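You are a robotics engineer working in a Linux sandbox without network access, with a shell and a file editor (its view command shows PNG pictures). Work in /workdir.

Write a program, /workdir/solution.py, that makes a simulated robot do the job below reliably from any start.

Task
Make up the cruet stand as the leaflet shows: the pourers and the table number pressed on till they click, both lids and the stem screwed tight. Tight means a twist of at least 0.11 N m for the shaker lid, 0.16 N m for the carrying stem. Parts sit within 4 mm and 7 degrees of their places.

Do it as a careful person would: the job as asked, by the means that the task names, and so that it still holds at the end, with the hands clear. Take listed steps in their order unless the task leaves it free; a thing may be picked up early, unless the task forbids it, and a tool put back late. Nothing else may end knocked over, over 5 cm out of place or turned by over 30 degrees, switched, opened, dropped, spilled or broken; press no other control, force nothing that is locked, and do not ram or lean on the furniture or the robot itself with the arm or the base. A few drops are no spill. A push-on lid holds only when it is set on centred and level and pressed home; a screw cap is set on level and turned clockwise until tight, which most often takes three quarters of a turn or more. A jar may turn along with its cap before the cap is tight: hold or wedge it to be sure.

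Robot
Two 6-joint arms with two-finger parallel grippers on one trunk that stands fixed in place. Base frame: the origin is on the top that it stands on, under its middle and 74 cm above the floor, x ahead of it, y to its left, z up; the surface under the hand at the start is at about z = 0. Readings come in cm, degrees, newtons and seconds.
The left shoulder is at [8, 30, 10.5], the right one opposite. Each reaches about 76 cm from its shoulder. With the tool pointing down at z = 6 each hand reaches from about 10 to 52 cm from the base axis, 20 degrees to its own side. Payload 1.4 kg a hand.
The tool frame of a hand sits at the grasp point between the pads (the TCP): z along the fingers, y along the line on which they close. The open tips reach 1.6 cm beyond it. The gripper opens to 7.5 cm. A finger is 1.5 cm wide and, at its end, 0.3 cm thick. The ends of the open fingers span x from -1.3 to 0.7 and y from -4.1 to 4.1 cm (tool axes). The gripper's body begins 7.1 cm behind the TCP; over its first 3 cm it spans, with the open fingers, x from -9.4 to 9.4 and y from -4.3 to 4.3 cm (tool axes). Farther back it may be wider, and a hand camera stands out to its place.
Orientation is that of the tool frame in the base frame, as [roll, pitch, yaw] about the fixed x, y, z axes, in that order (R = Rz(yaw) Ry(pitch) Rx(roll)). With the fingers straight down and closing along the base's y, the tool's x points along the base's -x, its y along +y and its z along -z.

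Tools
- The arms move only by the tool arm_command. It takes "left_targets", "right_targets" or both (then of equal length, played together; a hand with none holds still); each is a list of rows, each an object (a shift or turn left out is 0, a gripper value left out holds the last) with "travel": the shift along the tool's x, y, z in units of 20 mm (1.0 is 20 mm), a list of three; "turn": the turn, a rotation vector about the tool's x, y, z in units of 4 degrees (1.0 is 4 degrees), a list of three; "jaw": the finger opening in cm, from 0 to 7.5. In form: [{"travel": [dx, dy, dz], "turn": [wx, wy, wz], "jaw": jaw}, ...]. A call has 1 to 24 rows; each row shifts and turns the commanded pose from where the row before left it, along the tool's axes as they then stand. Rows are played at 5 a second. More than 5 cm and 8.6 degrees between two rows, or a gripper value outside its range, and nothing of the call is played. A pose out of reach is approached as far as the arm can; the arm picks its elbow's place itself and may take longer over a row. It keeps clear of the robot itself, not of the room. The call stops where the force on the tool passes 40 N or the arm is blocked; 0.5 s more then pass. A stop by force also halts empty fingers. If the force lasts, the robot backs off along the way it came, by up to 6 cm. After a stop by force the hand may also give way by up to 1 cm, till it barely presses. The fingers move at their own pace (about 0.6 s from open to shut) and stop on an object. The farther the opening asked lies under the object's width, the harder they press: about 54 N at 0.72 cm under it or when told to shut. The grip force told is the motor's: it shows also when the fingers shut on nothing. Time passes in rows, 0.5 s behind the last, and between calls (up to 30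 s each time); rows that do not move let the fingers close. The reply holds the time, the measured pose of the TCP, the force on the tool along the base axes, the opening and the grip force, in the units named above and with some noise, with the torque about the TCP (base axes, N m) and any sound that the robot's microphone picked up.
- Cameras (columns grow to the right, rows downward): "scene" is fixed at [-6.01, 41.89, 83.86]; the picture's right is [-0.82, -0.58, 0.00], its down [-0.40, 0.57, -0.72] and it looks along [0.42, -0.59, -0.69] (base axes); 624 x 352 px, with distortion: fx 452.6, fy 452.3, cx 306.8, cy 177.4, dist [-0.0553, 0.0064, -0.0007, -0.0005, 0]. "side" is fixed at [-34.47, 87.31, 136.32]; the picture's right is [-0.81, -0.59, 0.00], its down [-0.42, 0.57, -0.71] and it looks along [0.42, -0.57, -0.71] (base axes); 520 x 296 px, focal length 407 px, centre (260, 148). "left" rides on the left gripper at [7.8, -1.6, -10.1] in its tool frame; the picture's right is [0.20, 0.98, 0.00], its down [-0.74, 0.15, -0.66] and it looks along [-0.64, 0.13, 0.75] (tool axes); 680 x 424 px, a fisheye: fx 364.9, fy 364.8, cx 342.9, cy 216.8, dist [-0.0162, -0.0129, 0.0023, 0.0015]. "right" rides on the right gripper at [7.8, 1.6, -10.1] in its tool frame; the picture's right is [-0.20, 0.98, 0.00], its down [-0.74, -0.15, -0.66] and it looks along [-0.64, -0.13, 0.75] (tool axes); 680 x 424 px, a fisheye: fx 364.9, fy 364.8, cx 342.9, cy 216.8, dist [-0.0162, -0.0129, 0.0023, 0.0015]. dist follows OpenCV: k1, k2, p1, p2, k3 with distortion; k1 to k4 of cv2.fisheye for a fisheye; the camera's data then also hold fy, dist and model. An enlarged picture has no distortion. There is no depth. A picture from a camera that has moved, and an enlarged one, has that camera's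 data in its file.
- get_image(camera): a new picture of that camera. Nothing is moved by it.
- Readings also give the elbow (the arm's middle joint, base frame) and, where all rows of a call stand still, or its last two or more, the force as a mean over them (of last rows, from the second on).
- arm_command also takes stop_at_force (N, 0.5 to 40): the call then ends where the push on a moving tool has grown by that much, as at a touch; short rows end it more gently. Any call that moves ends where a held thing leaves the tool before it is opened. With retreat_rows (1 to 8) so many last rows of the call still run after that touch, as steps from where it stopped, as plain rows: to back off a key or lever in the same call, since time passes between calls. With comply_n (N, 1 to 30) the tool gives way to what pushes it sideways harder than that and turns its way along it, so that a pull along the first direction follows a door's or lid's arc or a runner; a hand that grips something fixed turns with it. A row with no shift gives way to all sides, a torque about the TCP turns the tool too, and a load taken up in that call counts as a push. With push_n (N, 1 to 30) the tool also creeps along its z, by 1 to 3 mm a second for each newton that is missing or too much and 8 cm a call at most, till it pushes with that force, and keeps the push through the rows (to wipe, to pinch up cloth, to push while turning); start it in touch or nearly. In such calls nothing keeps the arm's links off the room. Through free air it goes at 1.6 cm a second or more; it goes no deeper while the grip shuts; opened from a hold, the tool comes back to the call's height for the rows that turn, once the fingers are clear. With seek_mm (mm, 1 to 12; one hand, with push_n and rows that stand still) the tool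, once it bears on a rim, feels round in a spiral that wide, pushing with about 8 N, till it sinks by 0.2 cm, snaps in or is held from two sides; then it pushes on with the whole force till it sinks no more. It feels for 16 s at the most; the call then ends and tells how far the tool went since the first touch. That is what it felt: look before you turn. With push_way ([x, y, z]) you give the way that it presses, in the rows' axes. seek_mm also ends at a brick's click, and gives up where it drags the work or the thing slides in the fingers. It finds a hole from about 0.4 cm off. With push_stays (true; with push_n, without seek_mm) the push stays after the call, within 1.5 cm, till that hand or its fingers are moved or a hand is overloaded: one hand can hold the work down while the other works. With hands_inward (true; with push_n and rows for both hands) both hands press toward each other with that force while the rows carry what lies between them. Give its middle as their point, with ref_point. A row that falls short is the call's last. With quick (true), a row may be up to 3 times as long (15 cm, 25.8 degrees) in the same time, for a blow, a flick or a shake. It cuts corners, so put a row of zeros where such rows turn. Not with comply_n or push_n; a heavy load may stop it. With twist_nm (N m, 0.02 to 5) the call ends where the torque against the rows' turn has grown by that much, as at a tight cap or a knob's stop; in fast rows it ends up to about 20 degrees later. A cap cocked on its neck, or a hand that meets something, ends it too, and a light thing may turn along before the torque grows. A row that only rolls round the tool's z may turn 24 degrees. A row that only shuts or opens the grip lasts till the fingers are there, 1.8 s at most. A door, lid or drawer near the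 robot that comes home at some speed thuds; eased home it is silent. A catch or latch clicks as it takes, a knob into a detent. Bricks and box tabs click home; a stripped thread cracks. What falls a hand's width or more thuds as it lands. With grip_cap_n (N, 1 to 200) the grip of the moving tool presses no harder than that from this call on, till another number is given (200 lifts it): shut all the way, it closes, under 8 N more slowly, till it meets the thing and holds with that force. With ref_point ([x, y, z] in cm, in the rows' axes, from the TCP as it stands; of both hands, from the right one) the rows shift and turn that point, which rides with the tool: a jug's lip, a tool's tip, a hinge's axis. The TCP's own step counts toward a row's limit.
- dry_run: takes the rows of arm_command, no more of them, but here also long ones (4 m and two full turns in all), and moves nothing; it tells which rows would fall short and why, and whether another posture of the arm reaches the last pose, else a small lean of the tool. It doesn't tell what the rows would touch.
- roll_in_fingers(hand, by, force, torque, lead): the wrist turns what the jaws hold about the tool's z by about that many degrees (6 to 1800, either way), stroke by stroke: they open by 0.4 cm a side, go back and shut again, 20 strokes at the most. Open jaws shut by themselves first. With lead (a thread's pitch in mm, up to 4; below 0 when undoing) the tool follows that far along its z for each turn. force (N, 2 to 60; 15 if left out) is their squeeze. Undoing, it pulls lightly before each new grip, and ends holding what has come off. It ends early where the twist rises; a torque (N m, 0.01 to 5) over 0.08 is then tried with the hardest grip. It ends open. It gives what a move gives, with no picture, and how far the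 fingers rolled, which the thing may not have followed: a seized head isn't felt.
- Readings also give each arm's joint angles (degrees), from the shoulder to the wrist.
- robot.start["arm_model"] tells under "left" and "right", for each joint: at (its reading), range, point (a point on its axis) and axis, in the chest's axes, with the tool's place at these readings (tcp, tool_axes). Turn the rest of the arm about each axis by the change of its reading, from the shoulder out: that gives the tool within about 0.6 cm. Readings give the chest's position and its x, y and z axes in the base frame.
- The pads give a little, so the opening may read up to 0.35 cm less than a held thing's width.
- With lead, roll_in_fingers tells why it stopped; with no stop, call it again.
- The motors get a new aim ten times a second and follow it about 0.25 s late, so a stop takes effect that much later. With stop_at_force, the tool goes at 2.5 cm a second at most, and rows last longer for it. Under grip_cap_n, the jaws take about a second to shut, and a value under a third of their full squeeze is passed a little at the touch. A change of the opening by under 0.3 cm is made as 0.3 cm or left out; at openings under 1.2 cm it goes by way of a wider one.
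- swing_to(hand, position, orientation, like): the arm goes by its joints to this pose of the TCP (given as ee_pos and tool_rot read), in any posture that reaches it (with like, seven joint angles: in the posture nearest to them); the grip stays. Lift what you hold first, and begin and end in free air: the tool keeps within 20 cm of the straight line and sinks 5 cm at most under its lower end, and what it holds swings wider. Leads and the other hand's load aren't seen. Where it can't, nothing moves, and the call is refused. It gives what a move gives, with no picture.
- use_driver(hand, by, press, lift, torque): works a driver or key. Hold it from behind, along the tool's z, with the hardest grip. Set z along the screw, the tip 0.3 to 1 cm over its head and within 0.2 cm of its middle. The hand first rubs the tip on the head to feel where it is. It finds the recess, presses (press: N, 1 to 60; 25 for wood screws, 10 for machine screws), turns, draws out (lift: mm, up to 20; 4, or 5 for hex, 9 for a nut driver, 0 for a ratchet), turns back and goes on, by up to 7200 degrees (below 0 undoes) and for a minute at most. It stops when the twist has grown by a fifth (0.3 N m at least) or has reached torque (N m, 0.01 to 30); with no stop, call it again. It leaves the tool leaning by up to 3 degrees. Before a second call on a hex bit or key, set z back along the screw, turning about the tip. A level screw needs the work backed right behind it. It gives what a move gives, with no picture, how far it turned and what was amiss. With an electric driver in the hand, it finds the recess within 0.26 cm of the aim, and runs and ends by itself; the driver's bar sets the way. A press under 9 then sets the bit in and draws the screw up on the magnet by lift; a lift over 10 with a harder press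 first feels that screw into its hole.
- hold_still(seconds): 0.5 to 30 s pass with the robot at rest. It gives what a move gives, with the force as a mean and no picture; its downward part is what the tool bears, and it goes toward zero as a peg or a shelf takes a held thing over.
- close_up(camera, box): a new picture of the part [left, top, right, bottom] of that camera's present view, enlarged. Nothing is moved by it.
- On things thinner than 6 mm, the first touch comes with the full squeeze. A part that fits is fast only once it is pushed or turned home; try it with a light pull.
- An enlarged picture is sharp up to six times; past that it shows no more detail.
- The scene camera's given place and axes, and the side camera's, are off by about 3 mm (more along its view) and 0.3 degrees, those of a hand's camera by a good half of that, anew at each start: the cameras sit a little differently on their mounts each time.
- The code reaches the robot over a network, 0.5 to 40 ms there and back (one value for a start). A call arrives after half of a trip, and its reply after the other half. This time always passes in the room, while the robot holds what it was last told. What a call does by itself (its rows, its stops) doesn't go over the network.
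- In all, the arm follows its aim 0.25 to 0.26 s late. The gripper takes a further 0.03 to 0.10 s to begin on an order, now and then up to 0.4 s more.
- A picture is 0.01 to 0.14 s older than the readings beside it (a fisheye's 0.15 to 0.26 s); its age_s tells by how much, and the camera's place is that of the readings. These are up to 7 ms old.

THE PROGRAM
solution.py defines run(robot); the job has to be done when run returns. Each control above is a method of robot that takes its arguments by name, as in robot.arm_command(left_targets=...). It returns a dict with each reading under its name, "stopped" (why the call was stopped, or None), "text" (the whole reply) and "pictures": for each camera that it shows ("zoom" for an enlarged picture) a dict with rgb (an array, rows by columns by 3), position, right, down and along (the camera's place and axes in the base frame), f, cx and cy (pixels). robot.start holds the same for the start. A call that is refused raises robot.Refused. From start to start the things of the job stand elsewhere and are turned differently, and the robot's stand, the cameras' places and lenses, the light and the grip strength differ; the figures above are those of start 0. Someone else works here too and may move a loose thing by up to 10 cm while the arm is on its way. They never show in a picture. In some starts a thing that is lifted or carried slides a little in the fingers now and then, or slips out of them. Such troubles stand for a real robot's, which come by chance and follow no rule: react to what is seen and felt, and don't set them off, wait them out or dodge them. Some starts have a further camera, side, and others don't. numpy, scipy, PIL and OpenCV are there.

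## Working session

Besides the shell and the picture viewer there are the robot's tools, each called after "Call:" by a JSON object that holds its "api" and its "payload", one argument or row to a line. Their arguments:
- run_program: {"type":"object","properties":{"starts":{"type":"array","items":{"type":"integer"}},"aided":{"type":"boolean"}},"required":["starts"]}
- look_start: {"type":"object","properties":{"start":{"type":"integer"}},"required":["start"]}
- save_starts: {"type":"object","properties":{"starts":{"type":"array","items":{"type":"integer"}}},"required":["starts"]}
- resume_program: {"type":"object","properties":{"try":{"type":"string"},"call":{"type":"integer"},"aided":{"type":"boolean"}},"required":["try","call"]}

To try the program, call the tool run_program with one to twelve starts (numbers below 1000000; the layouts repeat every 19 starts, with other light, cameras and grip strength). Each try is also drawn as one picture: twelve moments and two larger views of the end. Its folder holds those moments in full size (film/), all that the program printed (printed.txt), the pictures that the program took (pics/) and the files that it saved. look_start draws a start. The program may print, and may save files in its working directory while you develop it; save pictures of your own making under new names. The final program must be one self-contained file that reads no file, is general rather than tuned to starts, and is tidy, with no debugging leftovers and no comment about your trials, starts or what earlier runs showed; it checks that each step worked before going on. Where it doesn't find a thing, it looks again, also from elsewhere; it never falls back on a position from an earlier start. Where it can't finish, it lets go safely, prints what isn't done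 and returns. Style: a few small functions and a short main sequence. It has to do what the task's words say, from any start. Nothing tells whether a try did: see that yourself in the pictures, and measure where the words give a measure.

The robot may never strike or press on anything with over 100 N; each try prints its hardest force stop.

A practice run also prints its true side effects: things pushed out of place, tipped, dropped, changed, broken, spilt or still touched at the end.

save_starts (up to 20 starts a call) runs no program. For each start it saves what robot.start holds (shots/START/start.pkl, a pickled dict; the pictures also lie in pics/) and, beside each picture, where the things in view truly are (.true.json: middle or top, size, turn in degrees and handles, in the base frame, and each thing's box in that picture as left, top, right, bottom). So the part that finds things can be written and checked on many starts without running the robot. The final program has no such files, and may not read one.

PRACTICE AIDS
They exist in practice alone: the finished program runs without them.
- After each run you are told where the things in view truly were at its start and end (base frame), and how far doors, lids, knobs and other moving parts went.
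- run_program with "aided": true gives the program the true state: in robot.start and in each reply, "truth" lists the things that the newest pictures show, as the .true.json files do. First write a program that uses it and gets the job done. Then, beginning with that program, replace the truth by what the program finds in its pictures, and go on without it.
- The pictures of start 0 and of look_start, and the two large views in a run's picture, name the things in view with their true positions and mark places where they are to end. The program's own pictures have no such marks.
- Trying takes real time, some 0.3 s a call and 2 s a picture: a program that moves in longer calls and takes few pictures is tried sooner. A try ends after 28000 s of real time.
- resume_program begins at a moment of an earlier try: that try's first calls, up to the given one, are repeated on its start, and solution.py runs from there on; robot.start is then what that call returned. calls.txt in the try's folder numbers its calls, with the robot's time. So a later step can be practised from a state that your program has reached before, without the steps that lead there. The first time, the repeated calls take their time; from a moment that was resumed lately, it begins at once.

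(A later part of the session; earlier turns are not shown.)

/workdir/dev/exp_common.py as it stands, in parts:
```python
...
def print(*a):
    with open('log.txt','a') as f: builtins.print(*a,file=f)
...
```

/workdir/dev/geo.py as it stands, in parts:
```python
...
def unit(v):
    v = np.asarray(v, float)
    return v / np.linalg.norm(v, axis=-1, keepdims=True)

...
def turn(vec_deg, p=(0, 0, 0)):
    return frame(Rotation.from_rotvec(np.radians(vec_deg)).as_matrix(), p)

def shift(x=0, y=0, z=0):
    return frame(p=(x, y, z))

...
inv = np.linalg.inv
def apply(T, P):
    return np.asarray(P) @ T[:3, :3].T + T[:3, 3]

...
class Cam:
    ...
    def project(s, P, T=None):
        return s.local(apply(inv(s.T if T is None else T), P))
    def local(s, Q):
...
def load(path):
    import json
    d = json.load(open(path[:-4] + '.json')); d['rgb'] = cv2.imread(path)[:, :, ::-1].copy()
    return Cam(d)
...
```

View /tmp/m.png

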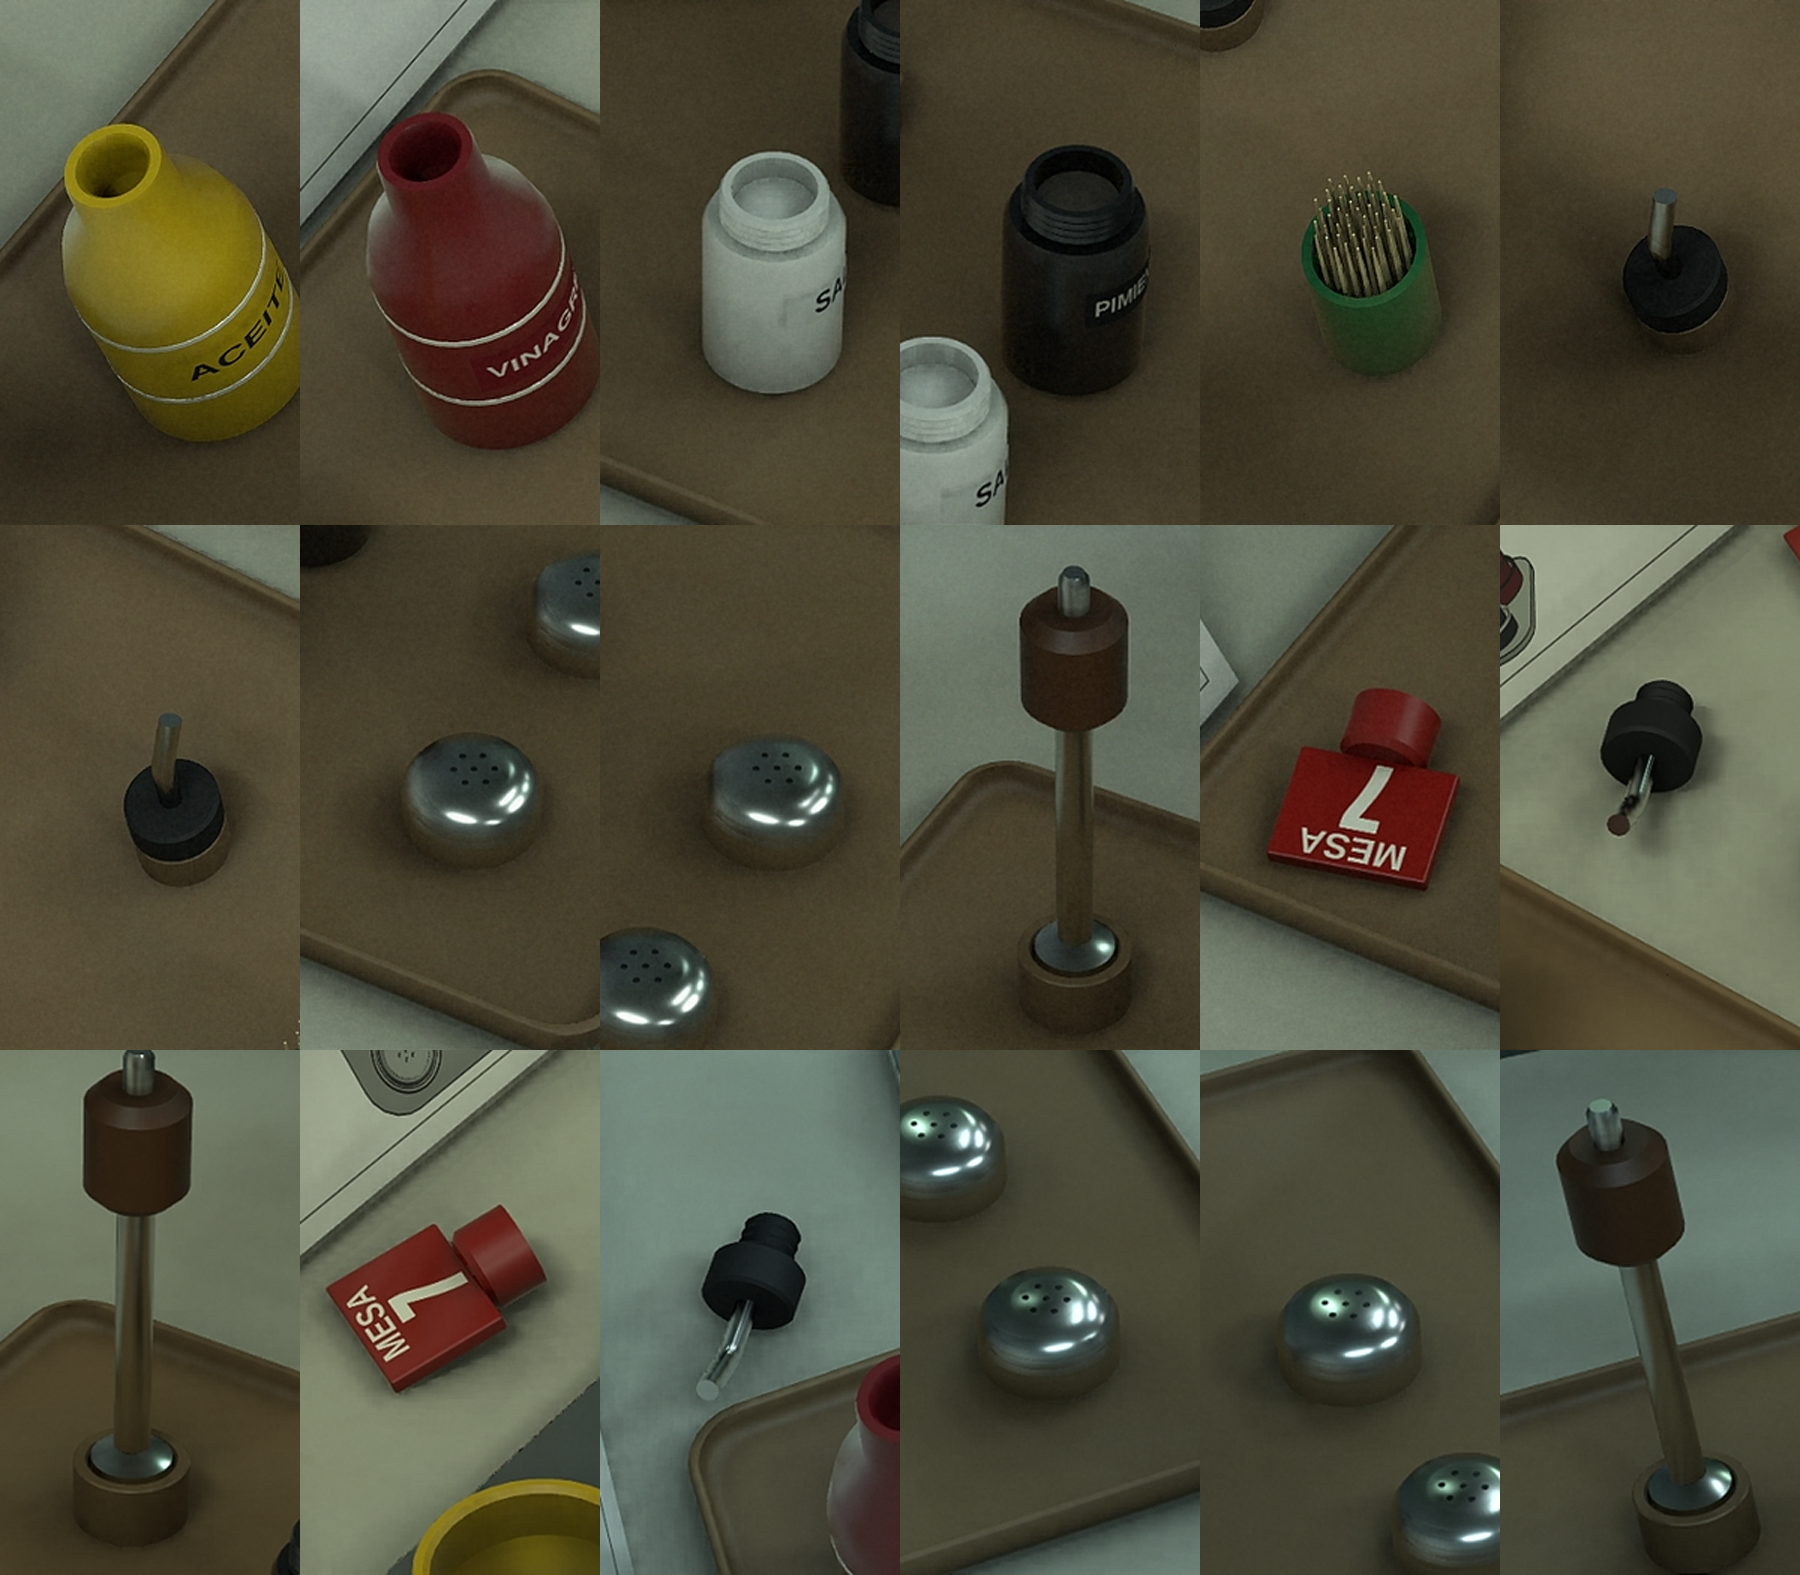

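```bash
cd /workdir/dev; cat > mesh.py <<'E'
COLOURS = ['steel', 'yellow', 'red', 'green', 'white', 'black', 'wood', 'tray', 'hand', 'plain']
POLARITY = np.array([[0,0,0],[.5,.5,-1],[1,-1,0],[-1,1,0],[.33,.33,.33],[-.33,-.33,-.33],[.6,-1,-.3],[0,-.3,-.7],[-.33,-.33,-.33],[0,0,0]])

def loft(colour, rings, step=0.5):
    """quads and edges of a solid made of stacked rings (anticlockwise, listed bottom, outside, top)."""
    rings = np.asarray(rings, float)
    parts = [np.linspace(a, b, int(np.linalg.norm(b - a, axis=1).max() / step) + 1, endpoint=False) for a, b in zip(rings, rings[1:])]
    V = np.concatenate(parts + [rings[-1:]]); W = np.roll(V, -1, 1)
    quads = np.stack([V[:-1], W[:-1], W[1:], V[1:]], 2)
    n = unit(np.cross(quads[:, :, 2] - quads[:, :, 0], quads[:, :, 3] - quads[:, :, 1]) + 1e-12)
    round_ = np.stack([V[1:-1], W[1:-1], n[:-1], n[1:]], 2).reshape(-1, 4, 3)
    along = np.stack([V[:-1], V[1:], n, np.roll(n, 1, 1)], 2).reshape(-1, 4, 3)
    edges = np.concatenate([round_, along])
    edges = edges[(np.linalg.norm(edges[:, 0] - edges[:, 1], axis=1) > 1e-3) & (np.sum(edges[:, 2] * edges[:, 3], 1) < .99999)]
    c = COLOURS.index(colour)
    return dict(quads=quads.reshape(-1, 4, 3), normals=n.reshape(-1, 3), quad_colour=np.full(n[..., 0].size, c), edges=edges, edge_colour=np.full(len(edges), c))

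def lathe(colour, profile, T=np.eye(4), n=36):
    a = np.arange(n) * 2 * np.pi / n; g = 2 / (1 + np.cos(np.pi / n))
    return loft(colour, [apply(T, np.c_[g * r * np.cos(a), g * r * np.sin(a), np.full(n, z)]) for r, z in profile])

def tube(colour, r0, r1, z0, z1, at=(0, 0)):
    return lathe(colour, [((r0+r1)/2, z0), (r1, z0), (r1, z1), (r0, z1), (r0, z0), ((r0+r1)/2, z0)], shift(*at))

def outline(w, d, r, z, step=0.5):
    a = np.linspace(0, np.pi / 2, 7)
    pts = np.concatenate([np.c_[sx * (w / 2 - r) + r * np.cos(a + k * np.pi / 2), sy * (d / 2 - r) + r * np.sin(a + k * np.pi / 2)] for k, (sx, sy) in enumerate([(1, 1), (-1, 1), (-1, -1), (1, -1)])])
    m = [int((w - 2 * r) / step) + 1, int((d - 2 * r) / step) + 1] * 2
    pts = np.concatenate([np.linspace(p, q, m[i // 7] if i % 7 == 6 else 1, endpoint=False) for i, (p, q) in enumerate(zip(pts, np.roll(pts, -1, 0)))])
    return np.c_[pts, np.full(len(pts), z)]

def slab(colour, w, d, r, z0, z1, T=np.eye(4), step=0.5):
    lo, hi = outline(w, d, r, z0, step), outline(w, d, r, z1, step)
    return loft(colour, [apply(T, x) for x in (lo * [0, 0, 1], lo, hi, hi * [0, 0, 1])], max(step, 1.0) if w>8 else step)

def merge(*solids):
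    return {k: np.concatenate([s[k] for s in solids]) for k in solids[0]}

def render(cam, Tc, items):
    """items: list of (mesh, T). Returns depth, item index and colour per pixel."""
    h, w = cam.rgb.shape[:2]; UV, D, I, C = [], [], [], []
    for i, (m, T) in enumerate(items):
        X = inv(Tc) @ T; eye = inv(X)[:3, 3]
        keep = np.sum((eye - m['quads'][:, 0]) * m['normals'], 1) > 0
        Q = apply(X, m['quads'][keep]); uv = cam.local(Q)
        ok = (Q[..., 2].min(1) > 1) & (uv.max(1) > 0).all(1) & (uv.min(1) < [w, h]).all(1) & (np.abs(uv).max((1, 2)) < 3000)
        UV.append(uv[ok]); D.append(np.linalg.norm(Q[ok].mean(1), axis=1)); I.append(np.full(ok.sum(), i)); C.append(m['quad_colour'][keep][ok])
    UV = np.rint(np.concatenate(UV) * 16).astype(np.int32); D = np.concatenate(D)
    face = np.full((h, w), -1, np.int32)
    for k in np.argsort(-D).tolist():
        cv2.fillConvexPoly(face, UV[k], k, 8, 4)
    return np.append(D, 1e3)[face], np.append(np.concatenate(I), -1)[face], np.append(np.concatenate(C), -1)[face]

def contour(cam, Tc, mesh, T, buffers, gap=2.5):
    """visible outline points of a mesh: points (mesh frame), image normals, colour"""
    depth, item, colour = buffers; h, w = depth.shape
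    X = inv(Tc) @ T; eye = inv(X)[:3, 3]; E = mesh['edges']
    v = eye - (E[:, 0] + E[:, 1]) / 2
    keep = np.sum(v * E[:, 2], 1) * np.sum(v * E[:, 3], 1) < 0
    E = E[keep]; c = mesh['edge_colour'][keep]; P = (E[:, 0] + E[:, 1]) / 2; Q = apply(X, P)
    uv = cam.local(Q); t = cam.local(apply(X, E[:, 1])) - cam.local(apply(X, E[:, 0])); size = np.linalg.norm(t, axis=1)
    n = unit(t[:, ::-1] * [1, -1] + 1e-9)
    n *= np.sign(np.sum(n * (cam.local(apply(X, P + .01 * (E[:, 2] + E[:, 3]))) - uv), 1))[:, None]
    ok = (Q[:, 2] > 2) & (uv > 6).all(1) & (uv < [w - 7, h - 7]).all(1)
    out = np.clip(np.rint(uv + gap * n), 0, [w - 1, h - 1]).astype(int); ins = np.clip(np.rint(uv - 1.5 * n), 0, [w - 1, h - 1]).astype(int)
    d = np.linalg.norm(Q, axis=1)
    ok &= (depth[out[:, 1], out[:, 0]] > d - .45) & (depth[ins[:, 1], ins[:, 0]] > d - 2.0) & (colour[ins[:, 1], ins[:, 0]] == c) & ((colour[out[:, 1], out[:, 0]] != c) | (depth[out[:, 1], out[:, 0]] > d + 3))
    ok &= c != COLOURS.index('plain')
    return P[ok], n[ok], c[ok], np.minimum(size[ok] / 4, 1.5)

def strength(img, uv, n, colour, reach, stride=0.5):
    """how much each place along the normals looks like the edge of that colour"""
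    s = np.arange(-reach - 2, reach + 2.01, stride); t = n[:, ::-1] * [1, -1]
    prof = 0
    for o in (-1.5, 0, 1.5):
        g = ((uv + o * t)[:, None] + s[None, :, None] * n[:, None]).astype(np.float32)
        prof = prof + cv2.remap(img, g[..., 0], g[..., 1], cv2.INTER_CUBIC, borderMode=cv2.BORDER_REPLICATE) / 3
    k = int(round(2 / stride)); j = int(round(1 / stride)); m = len(s)
    root = np.sqrt(np.maximum(prof, 0) + 12)
    g = np.linalg.norm(prof[:, k - j:m - k - j] - prof[:, k + j:m - k + j], axis=2) / (root[:, k:m - k].mean(2) * 2)
    wide = np.log(root[:, :m - 2 * k] / root[:, 2 * k:]) * 2
    pol = POLARITY[colour]
    agree = np.sum(wide * pol[:, None], 2) / (np.linalg.norm(wide, axis=2) * np.linalg.norm(pol, axis=1)[:, None] + .02)
    gate = np.where(pol.any(1)[:, None], np.clip(agree * 4, 0, 1), 1)
    return s[k:m - k], g, gate

def peaks(s, g, gate, keep=4):
    a, b, c = g[:, :-2], g[:, 1:-1], g[:, 2:]
    pos = s[1:-1] + (s[1] - s[0]) * np.clip(.5 * (a - c) / np.minimum(a - 2 * b + c, -1e-6), -.5, .5)
    val = np.where((b > a) & (b >= c), b * b / (b * b + 1.2 ** 2) * gate[:, 1:-1], 0)
    best = np.argsort(-val, 1)[:, :keep]
    return np.take_along_axis(pos, best, 1), np.take_along_axis(val, best, 1)

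def overlay(cam, Tc, items, scale=2, buffers=None):
    B = buffers or render(cam, Tc, items)
    im = cv2.resize(cam.rgb[:, :, ::-1], None, fx=scale, fy=scale, interpolation=cv2.INTER_CUBIC)
    im = (255*(im/255.)**.75).astype(np.uint8)
    for m, T in items:
        P, n, c, w = contour(cam, Tc, m, T, B)
        for u in (cam.project(apply(T, P), Tc) + .5) * scale - .5:
            cv2.circle(im, tuple(np.rint(u * 16).astype(int).tolist()), 14, (255, 255, 0), -1, cv2.LINE_AA, 4)
    return im
E
cat > shapes0.py <<'E'
def base_mesh(p):
    return merge(slab('steel', 14, 20, p['cr'], 0, p['pz']),
        tube('yellow', p['ci'], p['co'], p['pz'], p['ch'], (p['cx'], p['cy'])), tube('red', p['ci'], p['co'], p['pz'], p['ch'], (p['cx'], -p['cy'])),
        tube('white', p['si'], p['so'], p['pz'], p['sh'], (p['sx'], p['sy'])), tube('black', p['si'], p['so'], p['pz'], p['sh'], (p['sx'], -p['sy'])),
        tube('green', p['gi'], p['go'], p['pz'], p['gh'], (p['gx'], 0)),
        lathe('steel', [(0, p['pz']), (p['br'], p['pz']), (p['br'], p['bz']), (p['ur'], p['bz']), (p['ur'], p['uz']), (0, p['uz'])], shift(p['ux']), 24))
BASE0 = dict(cr=2.2, pz=.6, ci=2.55, co=2.9, ch=2.6, cx=3.0, cy=6.0, si=2.05, so=2.4, sh=2.6, sx=-3.6, sy=6.2, gi=1.75, go=2.1, gh=2.6, gx=-3.6, br=1.2, bz=1.0, ur=.35, uz=2.4, ux=3.0)
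E
cat > geofit.py <<'E'
exec(open('geo.py').read()); exec(open('mesh.py').read())
import pickle,glob
def geofit(make, p0, free, views, dof, reaches=(20,14,10,6,4,4), verbose=True, psig=0.5):
    """views: list of (cam, T, others). dof: per-view pose sigmas (6: rot deg, trans cm in object frame)"""
    p=dict(p0); Ts=[v[1] for v in views]; dof=np.array(dof,float); idx=np.nonzero(dof)[0]; nd=len(idx)
    acc=[np.zeros(6) for v in views]
    for it,reach in enumerate(reaches):
        m=make(p); ms=[]
        for k in free:
            ms.append(make({**p,k:p[k]+1e-5}))
        rows=[]
        for vi,(cam,_,others) in enumerate(views):
            T=Ts[vi]; B=render(cam,cam.T,[(m,T)]+others)
            P,n,c,w=contour(cam,cam.T,m,T,B)
            mid=(m['edges'][:,0]+m['edges'][:,1])/2
            from scipy.spatial import cKDTree
            ei=cKDTree(mid).query(P)[1]
            uv=cam.project(apply(T,P))
            pos,val=peaks(*strength(cam.rgb.astype(np.float32),uv,n,c,reach))
            J=np.zeros((len(P),len(free)+nd*len(views)))
            for k,mk in enumerate(ms):
                if len(mk['edges'])!=len(m['edges']): continue
                Pk=((mk['edges'][:,0]+mk['edges'][:,1])/2)[ei]
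                J[:,k]=np.sum((cam.project(apply(T,Pk))-uv)*n,1)/1e-5
            for k,i in enumerate(idx):
                d=np.zeros(6); d[i]=1e-4
                J[:,len(free)+vi*nd+k]=np.sum((cam.project(apply(T@turn(d[:3],d[3:]),P))-uv)*n,1)/1e-4
            rows.append((J,pos,val,w))
        J,pos,val,w=[np.concatenate(x) for x in zip(*rows)]
        sig=np.r_[np.full(len(free),psig),np.tile(dof[idx],len(views))]
        x0=np.r_[[p[k]-p0[k] for k in free],np.concatenate([a[idx] for a in acc])]
        x=np.zeros(J.shape[1])
        for s in np.geomspace(reach/2,max(reach/6,.8),8):
            r=pos-(J@x)[:,None]; L=val*np.exp(-r*r/(2*s*s)); W=L/(L.sum(1,keepdims=True)+.1)
            tw=W.sum(1)*w; t=(W*pos).sum(1)/np.maximum(W.sum(1),1e-9)
            H=(J*tw[:,None]).T@J/s**2+np.diag(1/sig**2)
            x=np.linalg.solve(H,(J*tw[:,None]).T@t/s**2-x0/sig**2)
        for k,name in enumerate(free):
            if it>0: p[name]+=x[k]
        for vi in range(len(views)):
            d=np.zeros(6); d[idx]=x[len(free)+vi*nd:len(free)+vi*nd+nd]; Ts[vi]=Ts[vi]@turn(d[:3],d[3:]); acc[vi]+=d
    if verbose:
        sd=np.sqrt(np.diag(np.linalg.inv(H)))
        print(' '.join(f'{k}={p[k]:.2f}({sd[i]:.2f})' for i,k in enumerate(free)),'inl',tw.sum()/w.sum(),'rms',np.sqrt(np.sum(tw*(t-J@x)**2)/tw.sum()))
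        print(np.array(acc)[:,idx])
    return p,Ts
def zooms(name):
    out=[]
    for st in (6,11,12):
        for e in pickle.load(open(f'../runs/005_start{st}/log.pkl','rb')):
            if name in e['tag']['name']: out.append((Cam(e['pic']),e['tag']))
    return out
E
cat > t.py <<'E'
exec(open('geofit.py').read()); exec(open('shapes0.py').read())
V=[(c,shift(38,-22.5,0),[]) for c,t in zooms('base')]
V.append((load('../runs/003_start0/pics/006_zoom.png'),shift(38,-22.5,0),[]))
m=base_mesh(BASE0); print({k:v.shape for k,v in m.items()})
p,Ts=geofit(base_mesh,BASE0,list(BASE0),V,[.3,.3,.3,.6,.6,.3],reaches=(40,20,14,10,8,6,4,4,4))
ims=[overlay(v[0],v[0].T,[(base_mesh(p),T)],1.5) for v,T in zip(V,Ts)]
cv2.imwrite('/tmp/m.png',np.vstack([np.hstack(ims[:2]),np.hstack(ims[2:])]))
E
time python3 t.py
```

```text
{'quads': (5780, 4, 3), 'normals': (5780, 3), 'quad_colour': (5780,), 'edges': (2996, 4, 3), 'edge_colour': (2996,)}
cr=2.88(0.02) pz=0.59(0.01) ci=2.57(0.00) co=2.94(0.00) ch=2.15(0.01) cx=3.05(0.00) cy=6.24(0.00) si=2.06(0.00) so=2.43(0.00) sh=2.16(0.01) sx=-3.82(0.00) sy=6.23(0.00) gi=1.79(0.01) go=2.12(0.00) gh=2.18(0.01) gx=-4.04(0.01) br=1.20(0.50) bz=1.00(0.50) ur=0.35(0.50) uz=2.40(0.50) ux=3.00(0.50) inl 0.7788829516789997 rms 0.4160789387025004
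[[-0.3   0.3  -0.28 -0.13 -0.75 -0.51]
 [-0.27 -0.02  0.15  0.97 -0.9  -0.1 ]
 [-0.14 -0.1  -0.06 -0.06 -1.2  -1.21]
 [ 0.    0.23 -0.25  0.56 -1.04 -0.97]]
real	0m2.432s
user	0m3.159s
sys	0m0.284s
```

View /tmp/m.png

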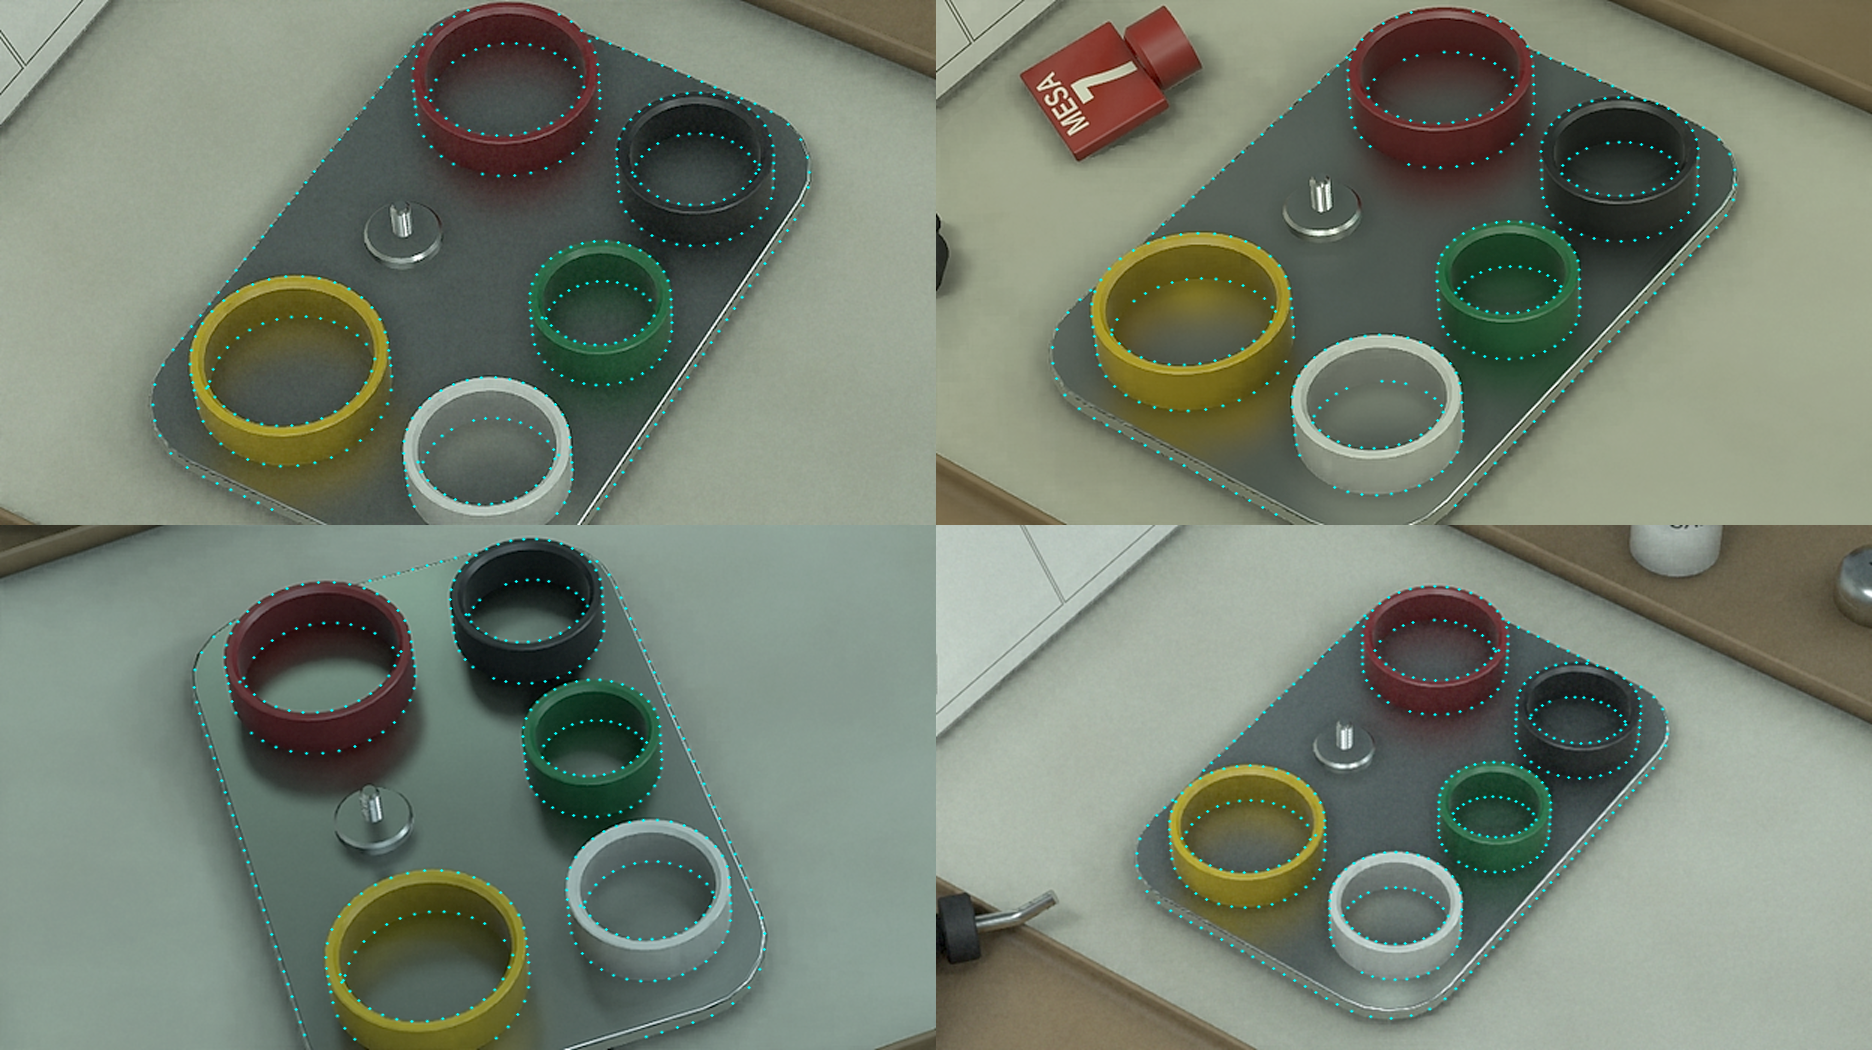

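```bash
cd /workdir/dev; sed -i "s/'hand', 'plain'\]/'hand', 'plain', 'plate']/; s/\[-.33,-.33,-.33\],\[0,0,0\]\])/[-.33,-.33,-.33],[0,0,0],[0,0,0]])/" mesh.py; sed -i "s/slab('steel', 14/slab('plate', 14/" shapes0.py
cat >> shapes0.py <<'E'
BASE0.update(cr=2.9,pz=.6,ci=2.55,co=2.9,ch=2.2,cx=3.0,cy=6.2,si=2.05,so=2.4,sh=2.2,sx=-3.8,sy=6.2,gi=1.75,go=2.1,gh=2.2,gx=-4.0,uz=2.6,ur=.35,bz=1.0)
def cruet_mesh(p,col='yellow'):
    return lathe(col,[(0,0),(p['r0'],0),(2.4,p['z0']),(2.4,p['z1']),(p['r2'],7.2),(p['r3'],8.0),(p['r4'],8.8),(p['rn'],p['z5']),(p['rn'],10.6),(p['ri'],10.6),(p['ri'],8),(0,8)])
CRUET0=dict(r0=2.21,z0=.21,z1=6.3,r2=2.22,r3=1.82,r4=1.32,rn=1.15,z5=9.3,ri=.85)
def shaker_mesh(p,col='white'):
    return lathe(col,[(0,0),(p['r0'],0),(1.9,p['z0']),(1.9,p['z1']),(p['r2'],p['z2']),(p['rn'],p['z2']+.01),(p['rn'],6.0),(p['ri'],6.0),(p['ri'],5),(0,5)])
SHAKER0=dict(r0=1.72,z0=.21,z1=4.25,r2=1.6,z2=4.7,rn=1.42,ri=1.2)
def holder_mesh(p):
    return merge(lathe('green',[(0,0),(p['r0'],0),(1.6,.2),(1.6,p['z1']),(p['ri'],p['z1']),(p['ri'],3),(0,3)]),lathe('plain',[(0,3),(1.15,3),(1.15,6.4),(0,6.4)],n=12))
HOLDER0=dict(r0=1.45,z1=4.2,ri=1.35)
def lid_mesh(p):
    return lathe('steel',[(0,0),(1.9,0),(1.9,p['z1']),(p['r2'],1.4),(p['r3'],1.7),(p['r4'],1.87),(0,1.9)])
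LID0=dict(z1=1.1,r2=1.77,r3=1.4,r4=.8)
def stem_mesh(p):
    return merge(lathe('steel',[(0,0),(p['rb'],0),(p['rb'],p['zb']),(p['rr'],p['zc']),(p['rr'],p['k0']),(0,p['k0'])]),
      lathe('wood',[(0,p['k0']),(p['kr'],p['k0']),(1.4,p['k1']),(1.4,p['k2']),(p['kt'],p['k3']),(0,p['k3'])]),
      lathe('steel',[(0,p['k3']),(p['pr'],p['k3']),(p['pr'],14.1),(p['pr']-.15,14.3),(0,14.3)],n=20),tube('tray',p['ti'],p['to'],0,1.8))
STEM0=dict(rb=1.1,zb=1.9,rr=.48,zc=2.4,k0=9.8,kr=1.1,k1=10.1,k2=12.6,kt=1.1,k3=12.9,pr=.41,ti=1.2,to=1.55)
def pourer_mesh(p):
    return merge(lathe('black',[(0,0),(p['r0'],0),(p['r1'],.3),(p['r1'],p['z1']),(1.25,p['z1']+.001),(1.25,p['z2']),(p['r3'],p['z3']),(0,p['z3'])]),
      lathe('steel',[(0,p['z3']),(p['rs'],p['z3']),(p['rs'],p['z4']),(0,p['z4'])],n=16),
      lathe('steel',[(0,0),(p['rs'],0),(p['rs'],p['l']),(0,p['l'])],turn([0,0,p['az']])@turn([0,p['b']*50,0],(0,0,p['z4'])),n=16))
POURER0=dict(r0=.65,r1=.8,z1=1.3,z2=2.4,r3=1.05,z3=2.6,rs=.29,z4=4.1,l=1.55,b=.4,az=180)
def number_mesh(p):
    return merge(lathe('red',[(0,0),(1.2,0),(1.2,p['z1']),(p['r2'],p['z2']),(0,p['z2'])]),slab('red',p['t'],4.4,.05,p['z3'],5.0))
NUMBER0=dict(z1=1.4,r2=.9,z2=1.6,t=.6,z3=1.6)
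E
cat > t.py <<'E'
exec(open('geofit.py').read()); exec(open('shapes0.py').read())
V=[(c,shift(38,-22.5,0),[]) for c,t in zooms('base')]
V.append((load('../runs/003_start0/pics/006_zoom.png'),shift(38,-22.5,0),[]))
p,Ts=geofit(base_mesh,BASE0,'pz br bz ur uz ux ch sh gh'.split(),V,[.3,.3,.3,.6,.6,.3],reaches=(40,20,14,10,8,6,4,4,4))
offs={st:T[:3,3]-[38,-22.5,0] for st,T in zip((6,11,12),Ts)}
tiles=[]
def tile(cam,m,T,P):
    im=overlay(cam,cam.T,[(m,T)],1.5); u=int(cam.project(P)[0]*1.5); u=min(max(u,150),786); tiles.append(im[:,u-150:u+150])
tile(V[1][0],base_mesh(p),Ts[1],apply(Ts[1],[3,0,1]))
def vs(name,h,lying=False):
    out=[]
    for st in (6,11,12):
        for e in pickle.load(open(f'../runs/005_start{st}/log.pkl','rb')):
            t=e['tag']
            if name in t['name'] and (t['tilt']>45)==lying: out.append((Cam(e['pic']),shift(*(t['centre']+offs[st]))@shift(0,0,-h/2),[]))
    return out
for name,h,mk,p0 in (('oil',10.6,cruet_mesh,CRUET0),('vinegar',10.6,lambda p:cruet_mesh(p,'red'),CRUET0),('salt',6,shaker_mesh,SHAKER0),('pepper',6,lambda p:shaker_mesh(p,'black'),SHAKER0),('holder',6.6,holder_mesh,HOLDER0),('lid',1.9,lid_mesh,LID0),('stem',14.3,stem_mesh,STEM0)):
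    V=vs(name,h); print(name)
    p,Ts=geofit(mk,p0,list(p0),V,[0,0,0,.3,.3,0],reaches=(20,14,10,8,6,4,4,4),psig=.2)
    tile(V[1][0],mk(p),Ts[1],apply(Ts[1],[0,0,h/2]))
# lying ones: search the heading
for name,h,mk,p0,tilt in (('number',5,number_mesh,NUMBER0,105),('pourer',5.6,pourer_mesh,POURER0,90)):
    V=[]
    for cam,T0,_ in vs(name,0,True):
        best=[]
        for a in range(0,360,10):
            T=T0@turn([0,0,a])@turn([0,tilt,0])@shift(0,0,-h/2); m=mk(p0)
            P,n,c,w=contour(cam,cam.T,m,T,render(cam,cam.T,[(m,T)])); pos,val=peaks(*strength(cam.rgb.astype(np.float32),cam.project(apply(T,P)),n,c,10))
            best.append(((val.max(1)**3*w).sum(),a,T))
        _,a,T=max(best,key=lambda x:x[0]); print(a); V.append((cam,T,[]))
    p,Ts=geofit(mk,p0,[k for k in p0 if k!='az'],V,[5,2,60 if name=='pourer' else 1,.2,.3,.3],reaches=(20,14,10,8,6,4,4,4),psig=.2)
    for k in range(2): tile(V[k][0],mk(p),Ts[k],apply(Ts[k],[0,0,h/2]))
cv2.imwrite('/tmp/m.png',np.vstack([np.hstack(tiles[:6]),np.hstack(tiles[6:12])]))
E
time python3 t.py | grep -v '^ *\['
```

```text
pz=0.47(0.01) br=1.09(0.01) bz=1.04(0.02) ur=-0.14(0.02) uz=2.32(0.04) ux=3.02(0.01) ch=2.06(0.01) sh=2.06(0.01) gh=2.05(0.01) inl 0.7751705579211947 rms 0.4897037062222348
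oil
r0=2.21(0.20) z0=0.31(0.02) z1=6.03(0.05) r2=2.17(0.01) r3=1.58(0.02) r4=1.28(0.01) rn=1.17(0.01) z5=9.55(0.11) ri=0.85(0.20) inl 0.7970368147333524 rms 0.41188714835873197
vinegar
r0=2.19(0.04) z0=0.35(0.02) z1=5.92(0.03) r2=2.06(0.01) r3=1.59(0.01) r4=1.27(0.01) rn=1.16(0.00) z5=9.70(0.09) ri=0.85(0.20) inl 0.7518406640762603 rms 0.5163780570555563
salt
r0=1.63(0.03) z0=0.23(0.02) z1=4.67(0.05) r2=1.73(0.03) z2=5.14(0.06) rn=1.42(0.01) ri=1.20(0.20) inl 0.8946897064367269 rms 0.29251087818457583
pepper
r0=1.72(0.20) z0=-0.39(0.03) z1=3.96(0.05) r2=1.67(0.03) z2=4.63(0.07) rn=1.39(0.01) ri=1.20(0.20) inl 0.585963007853444 rms 0.553703200433221
holder
r0=1.45(0.20) z1=4.37(0.02) ri=1.26(0.01) inl 0.7486839708031544 rms 0.45505713006971565
lid
z1=0.93(0.03) r2=1.76(0.01) r3=1.53(0.01) r4=0.80(0.20) inl 0.7353017741637414 rms 0.32344553698193984
stem
rb=1.15(0.01) zb=1.88(0.02) rr=0.49(0.00) zc=2.45(0.08) k0=9.90(0.05) kr=0.90(0.05) k1=10.40(0.01) k2=12.72(0.01) kt=0.99(0.02) k3=13.13(0.01) pr=0.38(0.01) ti=0.99(0.02) to=1.55(0.00) inl 0.840031186521723 rms 0.3763309778912694
100
60
320
z1=1.41(0.04) r2=0.93(0.16) z2=1.63(0.14) t=0.41(0.02) z3=1.64(0.01) inl 0.8842254512347323 rms 0.2963873056597971
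120
60
r0=0.57(0.04) r1=0.76(0.01) z1=1.46(0.04) z2=2.35(0.04) r3=1.14(0.03) z3=2.48(0.04) rs=0.26(0.00) z4=4.19(0.05) l=1.53(0.12) b=0.55(0.05) inl 0.8703179242181266 rms 0.36489656253097785
real	0m4.496s
user	0m5.417s
sys	0m0.185s
```

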